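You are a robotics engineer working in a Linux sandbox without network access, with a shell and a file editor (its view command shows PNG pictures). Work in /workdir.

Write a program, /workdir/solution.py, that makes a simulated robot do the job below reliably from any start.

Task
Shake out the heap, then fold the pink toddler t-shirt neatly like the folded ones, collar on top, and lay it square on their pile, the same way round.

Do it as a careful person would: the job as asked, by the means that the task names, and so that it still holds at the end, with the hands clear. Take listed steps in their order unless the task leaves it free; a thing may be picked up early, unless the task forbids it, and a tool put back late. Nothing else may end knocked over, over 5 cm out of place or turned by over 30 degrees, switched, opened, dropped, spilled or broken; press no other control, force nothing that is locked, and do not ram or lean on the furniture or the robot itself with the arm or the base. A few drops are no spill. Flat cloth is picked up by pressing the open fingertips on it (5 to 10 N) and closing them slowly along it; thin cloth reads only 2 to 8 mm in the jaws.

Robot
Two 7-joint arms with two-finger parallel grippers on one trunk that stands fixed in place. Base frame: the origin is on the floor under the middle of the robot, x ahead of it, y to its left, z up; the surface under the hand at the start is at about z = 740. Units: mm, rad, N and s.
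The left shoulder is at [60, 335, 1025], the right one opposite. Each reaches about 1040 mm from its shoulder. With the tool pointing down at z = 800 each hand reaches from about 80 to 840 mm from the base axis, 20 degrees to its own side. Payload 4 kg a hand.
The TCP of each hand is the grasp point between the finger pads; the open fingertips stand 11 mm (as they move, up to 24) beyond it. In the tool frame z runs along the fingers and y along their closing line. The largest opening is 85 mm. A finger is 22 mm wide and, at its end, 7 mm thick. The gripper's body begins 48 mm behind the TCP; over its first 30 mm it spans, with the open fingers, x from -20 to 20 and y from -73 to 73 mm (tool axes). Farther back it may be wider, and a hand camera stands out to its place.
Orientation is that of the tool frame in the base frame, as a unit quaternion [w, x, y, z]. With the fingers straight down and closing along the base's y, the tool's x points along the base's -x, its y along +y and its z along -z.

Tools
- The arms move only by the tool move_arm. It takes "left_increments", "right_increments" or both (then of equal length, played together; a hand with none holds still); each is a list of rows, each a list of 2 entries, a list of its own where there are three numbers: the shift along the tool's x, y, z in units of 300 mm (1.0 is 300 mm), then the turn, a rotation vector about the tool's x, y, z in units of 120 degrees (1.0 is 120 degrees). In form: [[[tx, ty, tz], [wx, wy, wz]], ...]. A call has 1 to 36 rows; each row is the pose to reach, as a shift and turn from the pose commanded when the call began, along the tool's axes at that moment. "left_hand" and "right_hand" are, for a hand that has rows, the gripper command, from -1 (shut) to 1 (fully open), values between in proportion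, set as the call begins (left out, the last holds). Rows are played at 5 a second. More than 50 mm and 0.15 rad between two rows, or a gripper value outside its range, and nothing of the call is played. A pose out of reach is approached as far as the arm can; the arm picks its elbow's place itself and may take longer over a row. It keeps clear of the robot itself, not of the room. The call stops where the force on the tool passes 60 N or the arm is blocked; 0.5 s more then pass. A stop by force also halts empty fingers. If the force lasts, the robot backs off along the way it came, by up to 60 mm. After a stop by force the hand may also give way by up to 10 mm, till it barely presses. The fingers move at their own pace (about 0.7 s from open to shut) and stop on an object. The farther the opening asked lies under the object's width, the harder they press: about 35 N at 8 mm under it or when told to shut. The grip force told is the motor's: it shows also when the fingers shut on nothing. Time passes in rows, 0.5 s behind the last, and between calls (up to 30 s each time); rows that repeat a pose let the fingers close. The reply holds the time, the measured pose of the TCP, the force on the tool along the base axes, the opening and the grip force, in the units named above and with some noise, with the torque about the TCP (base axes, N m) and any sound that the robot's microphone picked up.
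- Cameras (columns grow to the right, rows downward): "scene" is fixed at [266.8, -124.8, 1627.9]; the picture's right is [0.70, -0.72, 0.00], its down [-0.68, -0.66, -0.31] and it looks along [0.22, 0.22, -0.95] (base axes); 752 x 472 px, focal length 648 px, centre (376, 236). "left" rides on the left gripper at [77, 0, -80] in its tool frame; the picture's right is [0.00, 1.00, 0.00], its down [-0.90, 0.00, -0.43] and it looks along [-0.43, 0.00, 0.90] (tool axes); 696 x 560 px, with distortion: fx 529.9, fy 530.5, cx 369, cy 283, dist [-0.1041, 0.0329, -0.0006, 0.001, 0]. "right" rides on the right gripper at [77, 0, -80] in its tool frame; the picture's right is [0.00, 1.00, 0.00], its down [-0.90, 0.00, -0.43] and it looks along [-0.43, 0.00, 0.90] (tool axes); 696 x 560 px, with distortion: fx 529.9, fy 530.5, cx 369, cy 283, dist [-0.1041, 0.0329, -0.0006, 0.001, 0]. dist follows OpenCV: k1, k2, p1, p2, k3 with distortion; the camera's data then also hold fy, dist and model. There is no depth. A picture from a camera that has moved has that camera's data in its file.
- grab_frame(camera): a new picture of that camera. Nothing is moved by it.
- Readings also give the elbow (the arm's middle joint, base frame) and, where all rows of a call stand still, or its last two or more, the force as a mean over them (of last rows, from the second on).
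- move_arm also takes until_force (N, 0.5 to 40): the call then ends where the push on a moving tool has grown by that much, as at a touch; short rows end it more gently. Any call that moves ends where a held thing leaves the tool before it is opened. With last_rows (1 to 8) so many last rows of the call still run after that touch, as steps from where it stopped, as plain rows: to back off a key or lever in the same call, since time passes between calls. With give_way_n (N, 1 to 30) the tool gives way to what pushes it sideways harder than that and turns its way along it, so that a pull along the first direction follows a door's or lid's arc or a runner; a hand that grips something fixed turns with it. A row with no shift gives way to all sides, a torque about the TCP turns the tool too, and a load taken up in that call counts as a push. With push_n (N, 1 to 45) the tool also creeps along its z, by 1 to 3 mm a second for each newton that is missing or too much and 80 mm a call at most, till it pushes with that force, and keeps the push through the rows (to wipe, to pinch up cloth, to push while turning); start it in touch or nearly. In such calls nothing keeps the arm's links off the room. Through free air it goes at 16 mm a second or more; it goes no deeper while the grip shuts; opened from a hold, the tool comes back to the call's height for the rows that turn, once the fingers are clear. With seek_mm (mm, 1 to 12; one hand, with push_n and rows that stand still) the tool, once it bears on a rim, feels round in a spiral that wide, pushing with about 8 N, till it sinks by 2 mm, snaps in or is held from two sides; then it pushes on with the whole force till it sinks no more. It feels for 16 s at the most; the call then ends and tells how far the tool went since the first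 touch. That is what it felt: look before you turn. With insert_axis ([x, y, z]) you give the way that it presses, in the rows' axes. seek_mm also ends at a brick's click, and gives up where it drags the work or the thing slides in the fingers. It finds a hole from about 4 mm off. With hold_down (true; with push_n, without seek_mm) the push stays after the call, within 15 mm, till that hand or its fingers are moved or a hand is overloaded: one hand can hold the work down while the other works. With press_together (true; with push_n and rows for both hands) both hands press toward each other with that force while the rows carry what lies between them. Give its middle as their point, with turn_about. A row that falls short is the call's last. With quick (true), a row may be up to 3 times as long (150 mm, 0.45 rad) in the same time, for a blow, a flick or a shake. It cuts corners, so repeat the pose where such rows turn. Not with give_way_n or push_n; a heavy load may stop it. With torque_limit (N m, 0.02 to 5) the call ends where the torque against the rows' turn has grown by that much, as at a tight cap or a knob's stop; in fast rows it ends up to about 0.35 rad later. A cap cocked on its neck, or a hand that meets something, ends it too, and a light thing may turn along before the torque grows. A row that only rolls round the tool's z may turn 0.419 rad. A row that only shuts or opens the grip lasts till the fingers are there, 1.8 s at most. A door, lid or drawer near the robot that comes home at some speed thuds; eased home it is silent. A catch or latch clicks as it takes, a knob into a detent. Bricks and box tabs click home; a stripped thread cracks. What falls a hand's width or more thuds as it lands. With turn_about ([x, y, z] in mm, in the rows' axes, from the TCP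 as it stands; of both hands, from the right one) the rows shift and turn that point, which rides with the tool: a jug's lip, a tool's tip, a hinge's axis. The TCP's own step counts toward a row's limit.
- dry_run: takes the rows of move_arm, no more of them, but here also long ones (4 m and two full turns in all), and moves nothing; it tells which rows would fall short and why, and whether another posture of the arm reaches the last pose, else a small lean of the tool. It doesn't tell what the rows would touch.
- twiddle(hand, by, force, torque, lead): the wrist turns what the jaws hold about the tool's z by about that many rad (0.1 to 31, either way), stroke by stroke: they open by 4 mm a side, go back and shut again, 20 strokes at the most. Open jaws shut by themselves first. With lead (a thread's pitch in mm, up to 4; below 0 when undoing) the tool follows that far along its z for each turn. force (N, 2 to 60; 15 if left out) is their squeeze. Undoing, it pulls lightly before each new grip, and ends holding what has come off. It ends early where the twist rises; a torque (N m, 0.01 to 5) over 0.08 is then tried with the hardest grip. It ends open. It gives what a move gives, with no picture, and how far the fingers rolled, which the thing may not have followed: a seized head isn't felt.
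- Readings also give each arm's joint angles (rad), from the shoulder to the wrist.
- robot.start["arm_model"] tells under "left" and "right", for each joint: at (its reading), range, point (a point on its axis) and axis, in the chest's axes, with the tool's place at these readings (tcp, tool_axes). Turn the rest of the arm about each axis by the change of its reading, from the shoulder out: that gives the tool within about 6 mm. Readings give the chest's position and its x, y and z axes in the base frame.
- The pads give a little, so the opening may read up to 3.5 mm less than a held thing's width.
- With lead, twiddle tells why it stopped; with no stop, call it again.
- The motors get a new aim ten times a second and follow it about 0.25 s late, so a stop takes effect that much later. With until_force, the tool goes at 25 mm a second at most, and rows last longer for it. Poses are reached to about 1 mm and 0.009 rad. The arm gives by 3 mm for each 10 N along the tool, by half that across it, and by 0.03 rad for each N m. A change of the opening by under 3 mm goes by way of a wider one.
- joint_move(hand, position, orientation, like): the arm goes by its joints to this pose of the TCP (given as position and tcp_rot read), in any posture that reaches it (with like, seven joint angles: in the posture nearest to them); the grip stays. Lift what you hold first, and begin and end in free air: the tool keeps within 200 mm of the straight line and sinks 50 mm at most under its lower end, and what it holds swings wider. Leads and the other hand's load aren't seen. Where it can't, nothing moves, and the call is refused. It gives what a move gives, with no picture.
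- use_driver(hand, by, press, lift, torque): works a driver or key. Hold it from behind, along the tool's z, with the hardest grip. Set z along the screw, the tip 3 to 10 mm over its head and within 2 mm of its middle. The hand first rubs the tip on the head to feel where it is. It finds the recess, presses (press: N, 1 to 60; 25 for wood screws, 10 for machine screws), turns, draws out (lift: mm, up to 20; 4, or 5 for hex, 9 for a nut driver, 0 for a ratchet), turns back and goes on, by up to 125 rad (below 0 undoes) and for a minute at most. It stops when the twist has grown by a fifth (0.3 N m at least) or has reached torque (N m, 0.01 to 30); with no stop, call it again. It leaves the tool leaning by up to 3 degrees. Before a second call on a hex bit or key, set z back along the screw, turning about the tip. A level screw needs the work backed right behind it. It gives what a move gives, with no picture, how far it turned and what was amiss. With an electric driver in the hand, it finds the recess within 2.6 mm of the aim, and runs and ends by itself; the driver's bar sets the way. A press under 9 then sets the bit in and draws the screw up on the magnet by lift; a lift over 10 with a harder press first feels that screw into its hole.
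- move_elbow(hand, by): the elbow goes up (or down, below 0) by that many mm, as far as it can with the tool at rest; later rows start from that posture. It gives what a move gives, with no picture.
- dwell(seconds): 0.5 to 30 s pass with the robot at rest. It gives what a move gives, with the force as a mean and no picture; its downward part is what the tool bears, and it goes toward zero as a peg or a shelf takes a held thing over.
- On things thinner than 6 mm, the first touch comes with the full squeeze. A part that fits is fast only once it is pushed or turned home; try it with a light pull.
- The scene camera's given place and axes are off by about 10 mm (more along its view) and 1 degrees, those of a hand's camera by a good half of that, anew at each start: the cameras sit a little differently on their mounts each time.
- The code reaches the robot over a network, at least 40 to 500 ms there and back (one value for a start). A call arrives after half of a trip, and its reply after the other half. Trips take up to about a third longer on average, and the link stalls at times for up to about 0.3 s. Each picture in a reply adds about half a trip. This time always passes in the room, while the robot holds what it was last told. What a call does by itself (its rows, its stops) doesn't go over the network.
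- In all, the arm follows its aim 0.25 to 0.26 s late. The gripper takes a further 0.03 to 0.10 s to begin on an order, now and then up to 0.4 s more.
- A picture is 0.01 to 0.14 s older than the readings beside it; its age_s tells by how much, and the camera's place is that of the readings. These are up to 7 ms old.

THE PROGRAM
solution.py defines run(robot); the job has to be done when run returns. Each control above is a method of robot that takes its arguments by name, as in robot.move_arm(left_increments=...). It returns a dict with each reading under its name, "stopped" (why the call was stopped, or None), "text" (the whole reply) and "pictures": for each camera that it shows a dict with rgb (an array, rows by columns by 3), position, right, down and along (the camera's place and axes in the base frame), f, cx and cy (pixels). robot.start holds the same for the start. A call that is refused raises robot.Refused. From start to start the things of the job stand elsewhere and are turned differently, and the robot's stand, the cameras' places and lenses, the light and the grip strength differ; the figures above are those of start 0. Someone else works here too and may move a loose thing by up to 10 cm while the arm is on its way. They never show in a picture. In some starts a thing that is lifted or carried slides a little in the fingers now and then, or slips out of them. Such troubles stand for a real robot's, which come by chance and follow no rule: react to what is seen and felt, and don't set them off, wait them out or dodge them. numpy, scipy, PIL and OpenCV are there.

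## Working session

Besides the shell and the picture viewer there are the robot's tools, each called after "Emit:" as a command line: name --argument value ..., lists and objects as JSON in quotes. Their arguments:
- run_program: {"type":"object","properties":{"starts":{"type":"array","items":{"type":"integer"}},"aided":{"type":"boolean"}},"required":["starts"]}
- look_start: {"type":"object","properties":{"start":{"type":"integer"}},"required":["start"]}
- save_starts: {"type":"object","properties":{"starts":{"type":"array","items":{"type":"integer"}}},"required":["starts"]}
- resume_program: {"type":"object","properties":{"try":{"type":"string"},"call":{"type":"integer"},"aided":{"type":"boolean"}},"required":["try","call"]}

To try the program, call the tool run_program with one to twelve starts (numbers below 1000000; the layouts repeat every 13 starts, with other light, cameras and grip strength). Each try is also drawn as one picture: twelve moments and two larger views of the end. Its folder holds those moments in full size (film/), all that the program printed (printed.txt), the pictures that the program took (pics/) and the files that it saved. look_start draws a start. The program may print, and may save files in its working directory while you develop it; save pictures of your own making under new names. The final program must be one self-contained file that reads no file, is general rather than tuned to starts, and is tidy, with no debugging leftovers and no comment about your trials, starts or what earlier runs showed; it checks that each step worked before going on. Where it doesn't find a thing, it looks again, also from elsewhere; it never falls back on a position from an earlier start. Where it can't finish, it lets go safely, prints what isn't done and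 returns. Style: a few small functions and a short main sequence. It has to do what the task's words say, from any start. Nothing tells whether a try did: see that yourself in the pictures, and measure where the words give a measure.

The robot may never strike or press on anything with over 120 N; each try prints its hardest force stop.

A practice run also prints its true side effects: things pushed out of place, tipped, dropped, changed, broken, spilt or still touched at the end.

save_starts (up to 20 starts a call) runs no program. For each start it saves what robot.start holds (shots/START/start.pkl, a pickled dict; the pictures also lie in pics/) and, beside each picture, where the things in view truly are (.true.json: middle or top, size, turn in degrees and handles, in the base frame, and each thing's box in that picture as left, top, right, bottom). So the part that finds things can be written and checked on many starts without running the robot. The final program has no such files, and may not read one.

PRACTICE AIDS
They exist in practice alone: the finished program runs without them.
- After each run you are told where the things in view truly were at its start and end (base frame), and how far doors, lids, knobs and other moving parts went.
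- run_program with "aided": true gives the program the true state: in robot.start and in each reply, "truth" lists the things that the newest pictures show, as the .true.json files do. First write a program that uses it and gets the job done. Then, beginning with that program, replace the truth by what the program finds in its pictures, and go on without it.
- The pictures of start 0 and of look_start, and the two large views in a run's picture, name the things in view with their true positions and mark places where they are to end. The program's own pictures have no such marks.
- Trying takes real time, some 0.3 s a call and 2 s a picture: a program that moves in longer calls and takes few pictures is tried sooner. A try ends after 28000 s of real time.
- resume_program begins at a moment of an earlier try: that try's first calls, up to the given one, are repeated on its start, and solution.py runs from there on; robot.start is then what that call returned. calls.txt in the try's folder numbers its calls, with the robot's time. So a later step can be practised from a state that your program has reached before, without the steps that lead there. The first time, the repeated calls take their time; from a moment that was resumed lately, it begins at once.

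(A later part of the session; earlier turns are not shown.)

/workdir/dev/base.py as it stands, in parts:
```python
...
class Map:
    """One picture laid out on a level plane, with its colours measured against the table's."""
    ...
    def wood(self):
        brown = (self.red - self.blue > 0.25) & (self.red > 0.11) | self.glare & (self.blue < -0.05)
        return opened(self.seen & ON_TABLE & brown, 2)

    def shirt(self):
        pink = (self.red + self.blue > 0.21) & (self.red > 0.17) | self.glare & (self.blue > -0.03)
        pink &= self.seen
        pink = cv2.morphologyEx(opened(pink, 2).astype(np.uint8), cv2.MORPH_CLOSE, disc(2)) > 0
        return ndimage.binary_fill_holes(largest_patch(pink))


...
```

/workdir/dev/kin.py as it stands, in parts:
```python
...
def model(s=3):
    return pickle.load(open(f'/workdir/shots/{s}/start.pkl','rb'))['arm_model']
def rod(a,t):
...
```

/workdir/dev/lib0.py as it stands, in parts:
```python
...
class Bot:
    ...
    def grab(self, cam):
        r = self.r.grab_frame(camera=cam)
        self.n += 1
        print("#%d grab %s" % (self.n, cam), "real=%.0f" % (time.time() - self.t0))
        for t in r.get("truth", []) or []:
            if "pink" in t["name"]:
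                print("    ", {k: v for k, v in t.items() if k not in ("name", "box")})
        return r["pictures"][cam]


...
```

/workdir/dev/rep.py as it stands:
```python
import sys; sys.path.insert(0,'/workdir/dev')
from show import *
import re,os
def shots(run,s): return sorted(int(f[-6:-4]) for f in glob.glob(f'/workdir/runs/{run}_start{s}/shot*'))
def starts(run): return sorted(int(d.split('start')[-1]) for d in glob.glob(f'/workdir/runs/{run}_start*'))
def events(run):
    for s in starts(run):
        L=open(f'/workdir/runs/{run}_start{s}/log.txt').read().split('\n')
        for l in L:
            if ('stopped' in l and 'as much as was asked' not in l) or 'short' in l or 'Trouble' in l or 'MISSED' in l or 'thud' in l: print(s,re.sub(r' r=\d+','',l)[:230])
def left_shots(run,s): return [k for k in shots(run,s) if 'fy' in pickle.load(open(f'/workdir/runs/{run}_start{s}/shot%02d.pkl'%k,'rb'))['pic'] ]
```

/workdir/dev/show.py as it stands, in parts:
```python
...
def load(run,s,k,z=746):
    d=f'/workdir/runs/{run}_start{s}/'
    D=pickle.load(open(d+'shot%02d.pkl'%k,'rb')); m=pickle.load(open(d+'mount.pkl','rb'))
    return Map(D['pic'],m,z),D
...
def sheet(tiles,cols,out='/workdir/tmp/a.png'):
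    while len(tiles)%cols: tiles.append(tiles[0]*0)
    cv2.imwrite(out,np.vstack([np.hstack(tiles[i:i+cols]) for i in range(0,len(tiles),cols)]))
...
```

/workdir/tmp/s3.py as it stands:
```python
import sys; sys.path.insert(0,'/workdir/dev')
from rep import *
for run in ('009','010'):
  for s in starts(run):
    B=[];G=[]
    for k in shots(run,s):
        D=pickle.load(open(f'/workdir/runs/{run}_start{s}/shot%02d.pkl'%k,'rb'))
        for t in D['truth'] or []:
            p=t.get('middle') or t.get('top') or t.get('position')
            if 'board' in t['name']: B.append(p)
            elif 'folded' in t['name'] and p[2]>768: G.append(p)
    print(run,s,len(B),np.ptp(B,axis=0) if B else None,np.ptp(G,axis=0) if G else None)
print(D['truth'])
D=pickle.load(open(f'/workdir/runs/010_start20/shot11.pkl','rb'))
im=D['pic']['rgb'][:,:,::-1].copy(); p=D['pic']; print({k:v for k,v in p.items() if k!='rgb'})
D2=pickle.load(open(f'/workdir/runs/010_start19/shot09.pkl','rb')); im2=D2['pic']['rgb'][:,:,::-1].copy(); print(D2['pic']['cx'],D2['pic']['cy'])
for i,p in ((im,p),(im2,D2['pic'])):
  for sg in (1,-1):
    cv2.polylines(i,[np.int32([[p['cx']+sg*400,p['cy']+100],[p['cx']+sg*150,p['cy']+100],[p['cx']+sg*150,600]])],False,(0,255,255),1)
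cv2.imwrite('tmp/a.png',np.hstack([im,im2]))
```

View /workdir/tmp/a.png

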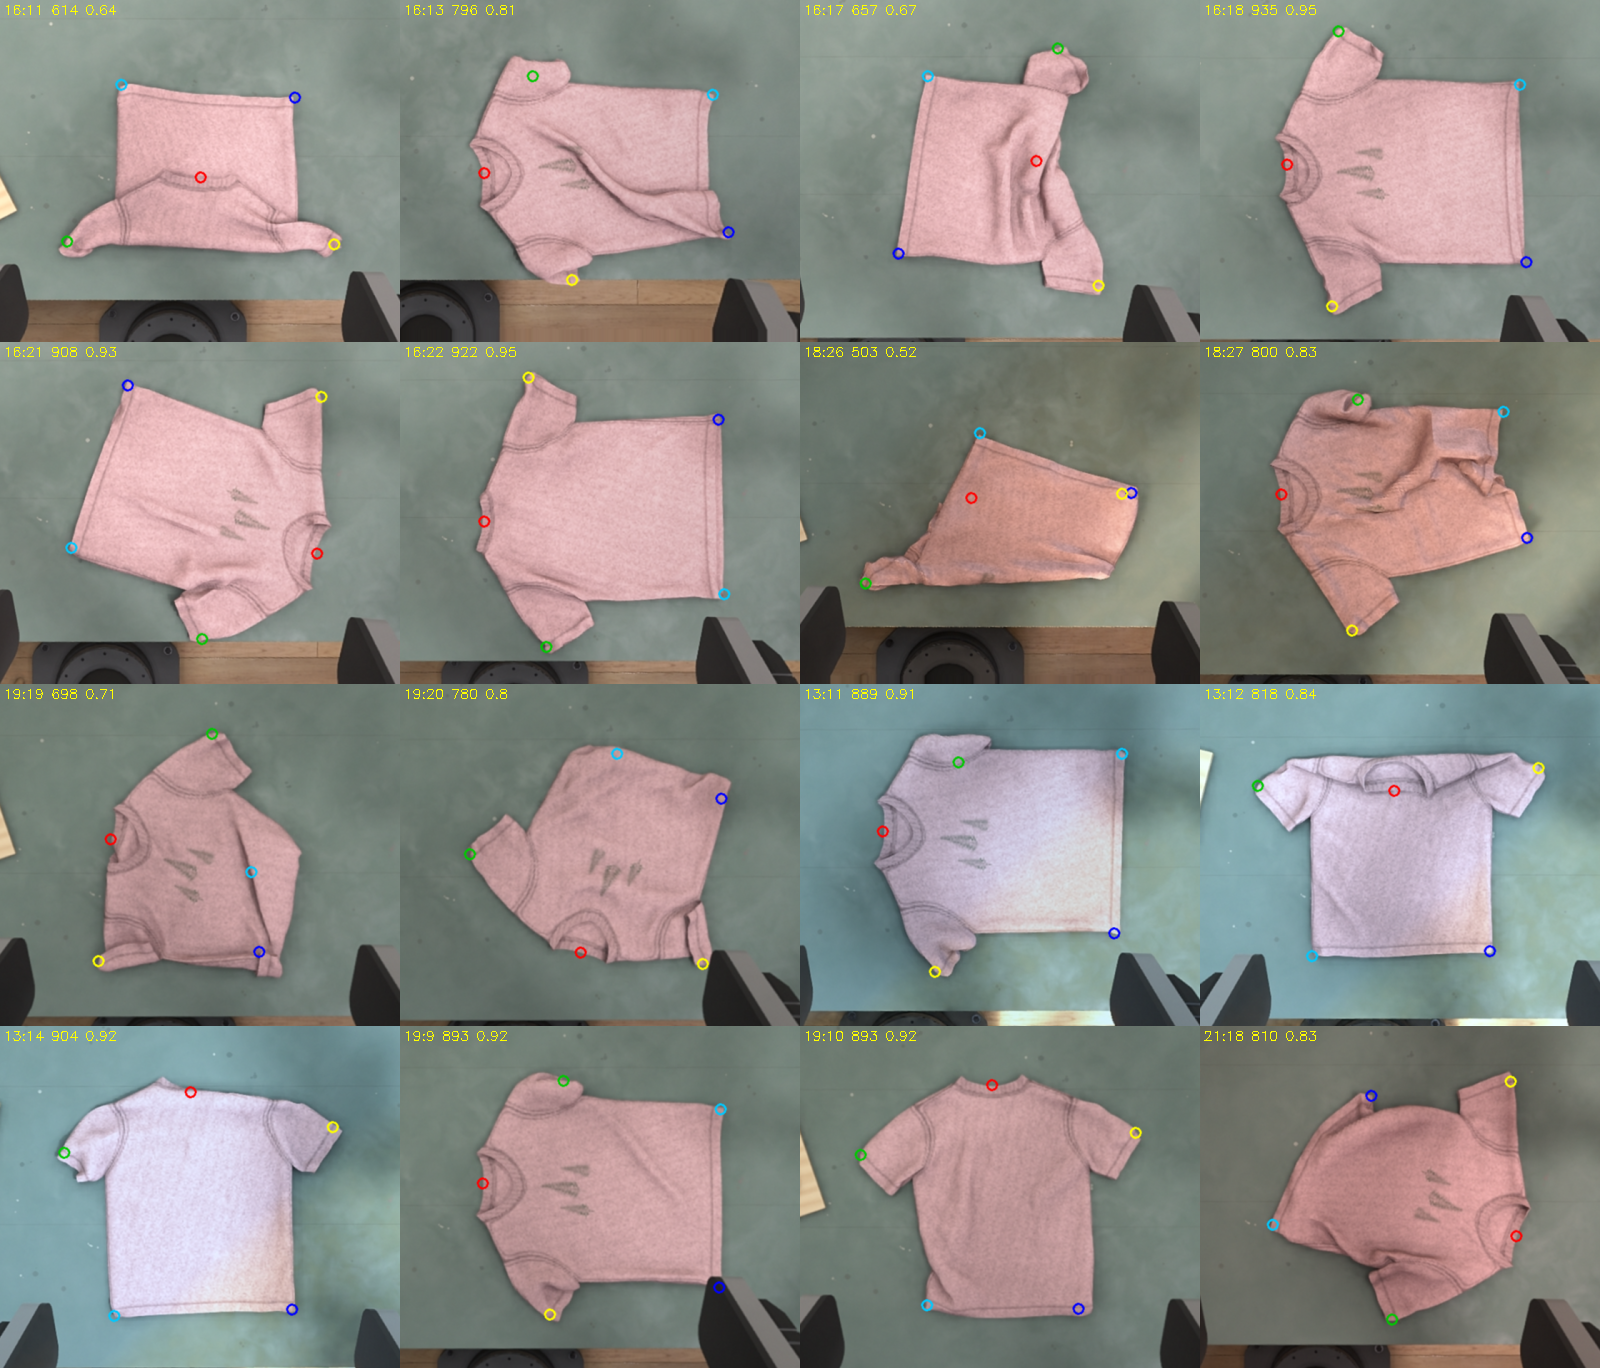

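Emit:
save_starts --starts '[1000,1001,1002,1003,1004,1005,1006,1007,1008,1009,1010,1011,1012,1013,1014,1015,1016,1017,1018,1019]'

```text
shots/1000: start.pkl, pics/000_scene.true.json, pics/000_right.true.json, pics/000_left.true.json
shots/1001: start.pkl, pics/000_scene.true.json, pics/000_right.true.json, pics/000_left.true.json
shots/1002: start.pkl, pics/000_scene.true.json, pics/000_right.true.json, pics/000_left.true.json
shots/1003: start.pkl, pics/000_scene.true.json, pics/000_right.true.json, pics/000_left.true.json
shots/1004: start.pkl, pics/000_scene.true.json, pics/000_right.true.json, pics/000_left.true.json
shots/1005: start.pkl, pics/000_scene.true.json, pics/000_right.true.json, pics/000_left.true.json
shots/1006: start.pkl, pics/000_scene.true.json, pics/000_right.true.json, pics/000_left.true.json
shots/1007: start.pkl, pics/000_scene.true.json, pics/000_right.true.json, pics/000_left.true.json
shots/1008: start.pkl, pics/000_scene.true.json, pics/000_right.true.json, pics/000_left.true.json
shots/1009: start.pkl, pics/000_scene.true.json, pics/000_right.true.json, pics/000_left.true.json
shots/1010: start.pkl, pics/000_scene.true.json, pics/000_right.true.json, pics/000_left.true.json
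shots/1011: start.pkl, pics/000_scene.true.json, pics/000_right.true.json, pics/000_left.true.json
shots/1012: start.pkl, pics/000_scene.true.json, pics/000_right.true.json, pics/000_left.true.json
shots/1013: start.pkl, pics/000_scene.true.json, pics/000_right.true.json, pics/000_left.true.json
shots/1014: start.pkl, pics/000_scene.true.json, pics/000_right.true.json, pics/000_left.true.json
shots/1015: start.pkl, pics/000_scene.true.json, pics/000_right.true.json, pics/000_left.true.json
shots/1016: start.pkl, pics/000_scene.true.json, pics/000_right.true.json, pics/000_left.true.json
shots/1017: start.pkl, pics/000_scene.true.json, pics/000_right.true.json, pics/000_left.true.json
shots/1018: start.pkl, pics/000_scene.true.json, pics/000_right.true.json, pics/000_left.true.json
shots/1019: start.pkl, pics/000_scene.true.json, pics/000_right.true.json, pics/000_left.true.json
```

```bash
cd /workdir && cat shots/1000/pics/000_scene.true.json | tr -d ' \n' | cut -c1-2500; echo; sed -i "s/p=t.get('middle') or t.get('top') or t.get('position')/p=t.get('centre') or t.get('center') or t.get('middle') or t.get('at') or t.get('pos')/" tmp/s3.py; python3 tmp/s3.py
```

```text
{"time_s":0.0,"things":[{"name":"pinktoddlert-shirt","centre":[525.0,-39.0,759.0],"corners":[[420.0,-46.0,750.0],[488.0,-135.0,748.0],[645.0,-73.0,743.0],[515.0,84.0,742.0]],"top_z":799.0,"own_corners":[[522.0,-57.0,741.0],[438.0,1.0,749.0],[485.0,-33.0,750.0],[617.0,-79.0,741.0]],"lies_open":0.32,"neck":[494.0,75.0,742.0],"box":[297,182,462,332]},{"name":"foldedtoddlert-shirt","centre":[531.0,376.0,776.0],"size":[163.0,178.0,20.0],"yaw":-75.0,"tilt":0,"foot_top_z":[766.0,786.0],"box":[0,250,134,399]},{"name":"foldedtoddlert-shirt","centre":[539.0,387.0,756.0],"size":[163.0,178.0,20.0],"yaw":-78.0,"tilt":0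,"foot_top_z":[744.0,768.0],"box":[4,351,131,401]},{"name":"shirtboard","centre":[535.0,382.0,743.0],"size":[200.0,240.0,6.0],"yaw":-76.0,"tilt":0,"foot_top_z":[740.0,746.0],"box":[0,222,171,450]}]}

009 0 5 [0. 0. 0.] [0. 0. 0.]
009 1 3 [0. 0. 0.] [0. 0. 0.]
009 2 5 [0. 0. 0.] [0. 0. 0.]
009 3 5 [0. 0. 0.] [0. 0. 0.]
009 4 5 [0. 0. 0.] [0. 0. 0.]
009 5 5 [0. 0. 0.] [0. 0. 0.]
009 6 5 [0. 0. 0.] [0. 0. 0.]
009 7 4 [0. 0. 0.] [0. 0. 0.]
009 8 5 [0. 0. 0.] [0. 0. 0.]
009 9 3 [0. 0. 0.] [0. 0. 0.]
009 10 4 [0. 0. 0.] [28.  6.  0.]
009 11 5 [0. 0. 0.] [0. 0. 0.]
010 13 5 [0. 0. 0.] [0. 0. 0.]
010 14 3 [0. 0. 0.] [0. 0. 0.]
010 15 5 [0. 0. 0.] [0. 1. 0.]
010 16 5 [0. 0. 0.] [0. 0. 0.]
010 17 5 [0. 0. 0.] [0. 0. 0.]
010 18 4 [0. 0. 0.] [0. 0. 0.]
010 19 3 [0. 0. 0.] [0. 0. 0.]
010 20 4 [0. 0. 0.] [0. 0. 0.]
010 21 3 [0. 0. 0.] [0. 0. 0.]
010 22 5 [0. 0. 0.] [3. 1. 0.]
010 23 4 [0. 0. 0.] [0. 1. 0.]
010 24 5 [0. 0. 0.] [0. 1. 0.]
[{'name': 'pink toddler t-shirt', 'centre': [502.0, -75.0, 747.0], 'corners': [[433.0, 103.0, 750.0], [442.0, -268.0, 743.0], [672.0, -175.0, 750.0], [635.0, 63.0, 748.0]], 'top_z': 771.0, 'own_corners': [[635.0, 55.0, 742.0], [672.0, -175.0, 750.0], [459.0, -274.0, 750.0], [445.0, 106.0, 753.0]], 'lies_open': 0.68, 'neck': [489.0, -81.0, 748.0]}]
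{'position': array([ 532. ,  -43.1, 1345.6]), 'right': array([-0.0144, -0.9974,  0.0708]), 'down': array([-0.9999,  0.0136, -0.0109]), 'along': array([ 0.0099, -0.071 , -0.9975]), 'f': 529.9, 'cx': 369.0, 'cy': 283.0, 'fy': 530.5, 'dist': array([-0.1041,  0.0329, -0.0006,  0.001 ,  0.    ]), 'model': 'radial', 'age_s': 0.041}
369.0 283.0
```

Emit:
save_starts --starts '[1020,1021,1022,1023,1024,1025,1026,1027,1028,1029,1030,1031,1032,1033,1034,1035,1036,1037,1038,1039]'

```text
shots/1020: start.pkl, pics/000_scene.true.json, pics/000_right.true.json, pics/000_left.true.json
shots/1021: start.pkl, pics/000_scene.true.json, pics/000_right.true.json, pics/000_left.true.json
shots/1022: start.pkl, pics/000_scene.true.json, pics/000_right.true.json, pics/000_left.true.json
shots/1023: start.pkl, pics/000_scene.true.json, pics/000_right.true.json, pics/000_left.true.json
shots/1024: start.pkl, pics/000_scene.true.json, pics/000_right.true.json, pics/000_left.true.json
shots/1025: start.pkl, pics/000_scene.true.json, pics/000_right.true.json, pics/000_left.true.json
shots/1026: start.pkl, pics/000_scene.true.json, pics/000_right.true.json, pics/000_left.true.json
shots/1027: start.pkl, pics/000_scene.true.json, pics/000_right.true.json, pics/000_left.true.json
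shots/1028: start.pkl, pics/000_scene.true.json, pics/000_right.true.json, pics/000_left.true.json
shots/1029: start.pkl, pics/000_scene.true.json, pics/000_right.true.json, pics/000_left.true.json
shots/1030: start.pkl, pics/000_scene.true.json, pics/000_right.true.json, pics/000_left.true.json
shots/1031: start.pkl, pics/000_scene.true.json, pics/000_right.true.json, pics/000_left.true.json
shots/1032: start.pkl, pics/000_scene.true.json, pics/000_right.true.json, pics/000_left.true.json
shots/1033: start.pkl, pics/000_scene.true.json, pics/000_right.true.json, pics/000_left.true.json
shots/1034: start.pkl, pics/000_scene.true.json, pics/000_right.true.json, pics/000_left.true.json
shots/1035: start.pkl, pics/000_scene.true.json, pics/000_right.true.json, pics/000_left.true.json
shots/1036: start.pkl, pics/000_scene.true.json, pics/000_right.true.json, pics/000_left.true.json
shots/1037: start.pkl, pics/000_scene.true.json, pics/000_right.true.json, pics/000_left.true.json
shots/1038: start.pkl, pics/000_scene.true.json, pics/000_right.true.json, pics/000_left.true.json
shots/1039: start.pkl, pics/000_scene.true.json, pics/000_right.true.json, pics/000_left.true.json
```

View /workdir/tmp/a.png

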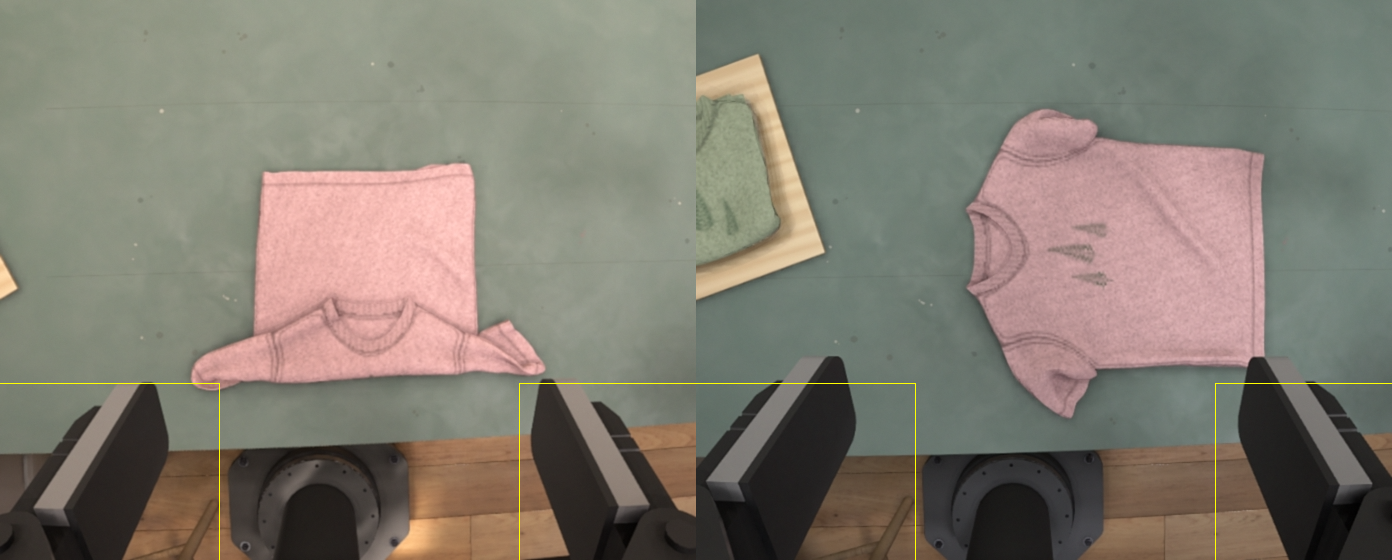

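```bash
cd /workdir && cat > tmp/s4.py <<'E'
import sys; sys.path.insert(0,'/workdir/dev')
from rep import *
import json
T=[]
for s in range(1000,1040):
    S=pickle.load(open(f'shots/{s}/start.pkl','rb'))
    p=S['pictures']['left']
    M=Map(p,np.zeros(7),750)
    im=M.rgb[:,:,::-1].copy(); im[~M.seen]//=3
    for m,c in ((M.shirt(),(0,255,0)),(M.wood(),(255,0,0))):
        cs,_=cv2.findContours(m.astype('u1'),cv2.RETR_LIST,cv2.CHAIN_APPROX_NONE); cv2.drawContours(im,cs,-1,c,2)
    im=cv2.resize(im[200:700,200:1000],(320,200),interpolation=cv2.INTER_AREA)
    cv2.putText(im,str(s),(3,14),0,.45,(0,255,255),1); T.append(im)
sheet(T,5,'/workdir/tmp/b.png')
E
python3 tmp/s4.py
```

```text
(no output)
```

View /workdir/tmp/b.png

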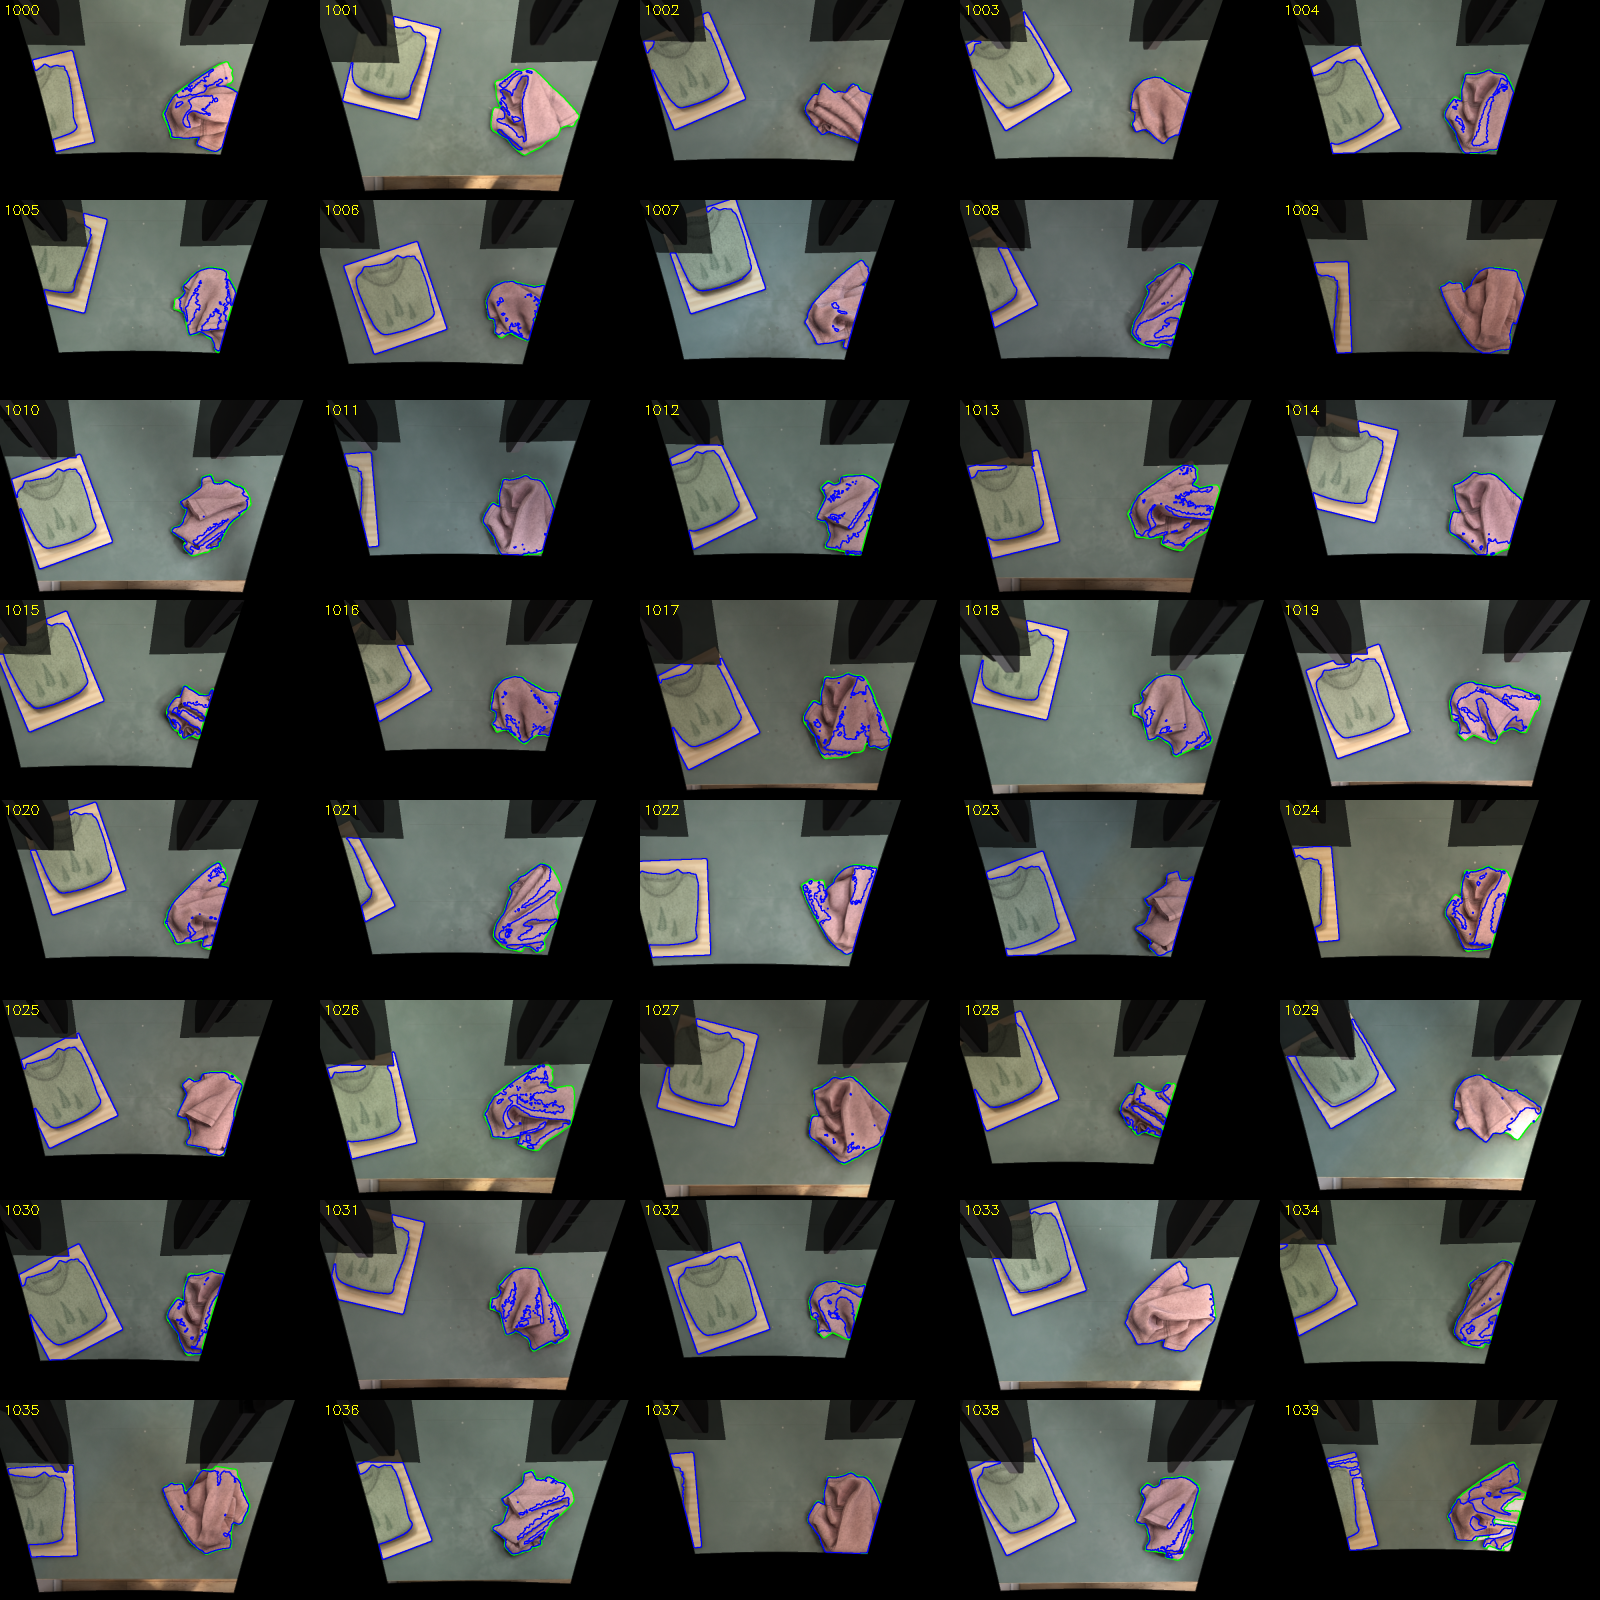

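```bash
cd /workdir && cat > tmp/s5.py <<'E'
import sys; sys.path.insert(0,'/workdir/dev')
from rep import *
T=[]
for s in range(1000,1040):
    S=pickle.load(open(f'shots/{s}/start.pkl','rb'))
    im=cv2.resize(S['pictures']['scene']['rgb'][:,:,::-1],(320,200),interpolation=cv2.INTER_AREA)
    cv2.putText(im,str(s),(3,14),0,.45,(0,255,255),1); T.append(im)
sheet(T,5,'/workdir/tmp/b.png')
E
python3 tmp/s5.py
```

```text
(no output)
```

View /workdir/tmp/b.png

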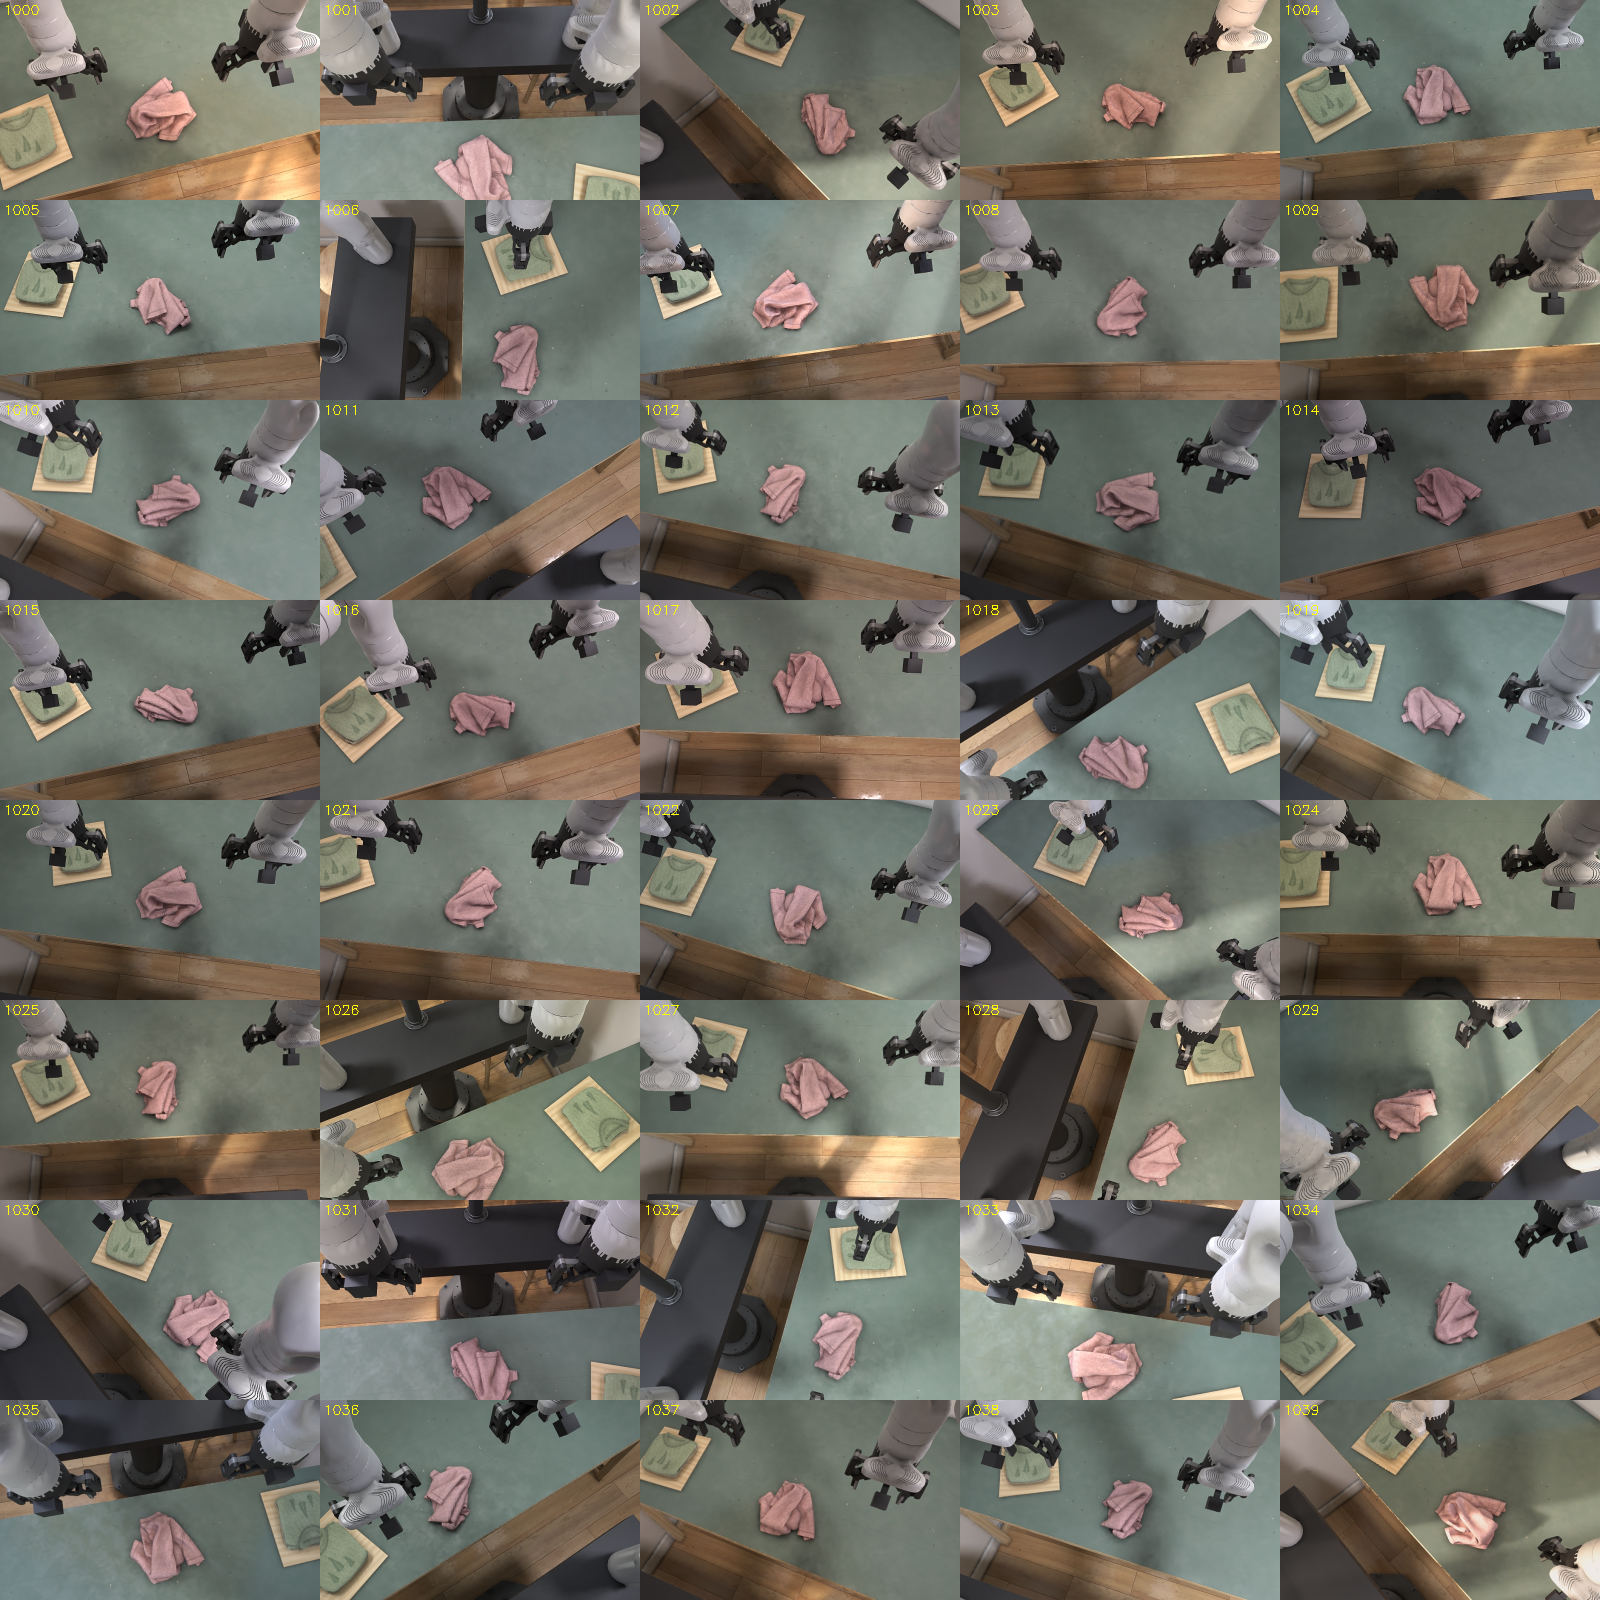

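```bash
cd /workdir && cat > tmp/s6.py <<'E'
import sys; sys.path.insert(0,'/workdir/dev')
from rep import *
T=[]
for s in (1029,1039,1007,1009,1003,1023):
  for c in ('left','right'):
    S=pickle.load(open(f'shots/{s}/start.pkl','rb'))
    M=Map(S['pictures'][c],np.zeros(7),750)
    im=M.rgb[:,:,::-1].copy(); im[~M.seen]//=3
    cs,_=cv2.findContours(M.shirt().astype('u1'),cv2.RETR_LIST,cv2.CHAIN_APPROX_NONE); cv2.drawContours(im,cs,-1,(0,255,0),1)
    im=im[300:680,(520 if c=='left' else 650):][:,:400].copy()
    cv2.putText(im,str(s)+c,(3,14),0,.45,(0,255,255),1); T.append(im)
sheet(T,4,'/workdir/tmp/b.png')
E
python3 tmp/s6.py
```

```text
(no output)
```

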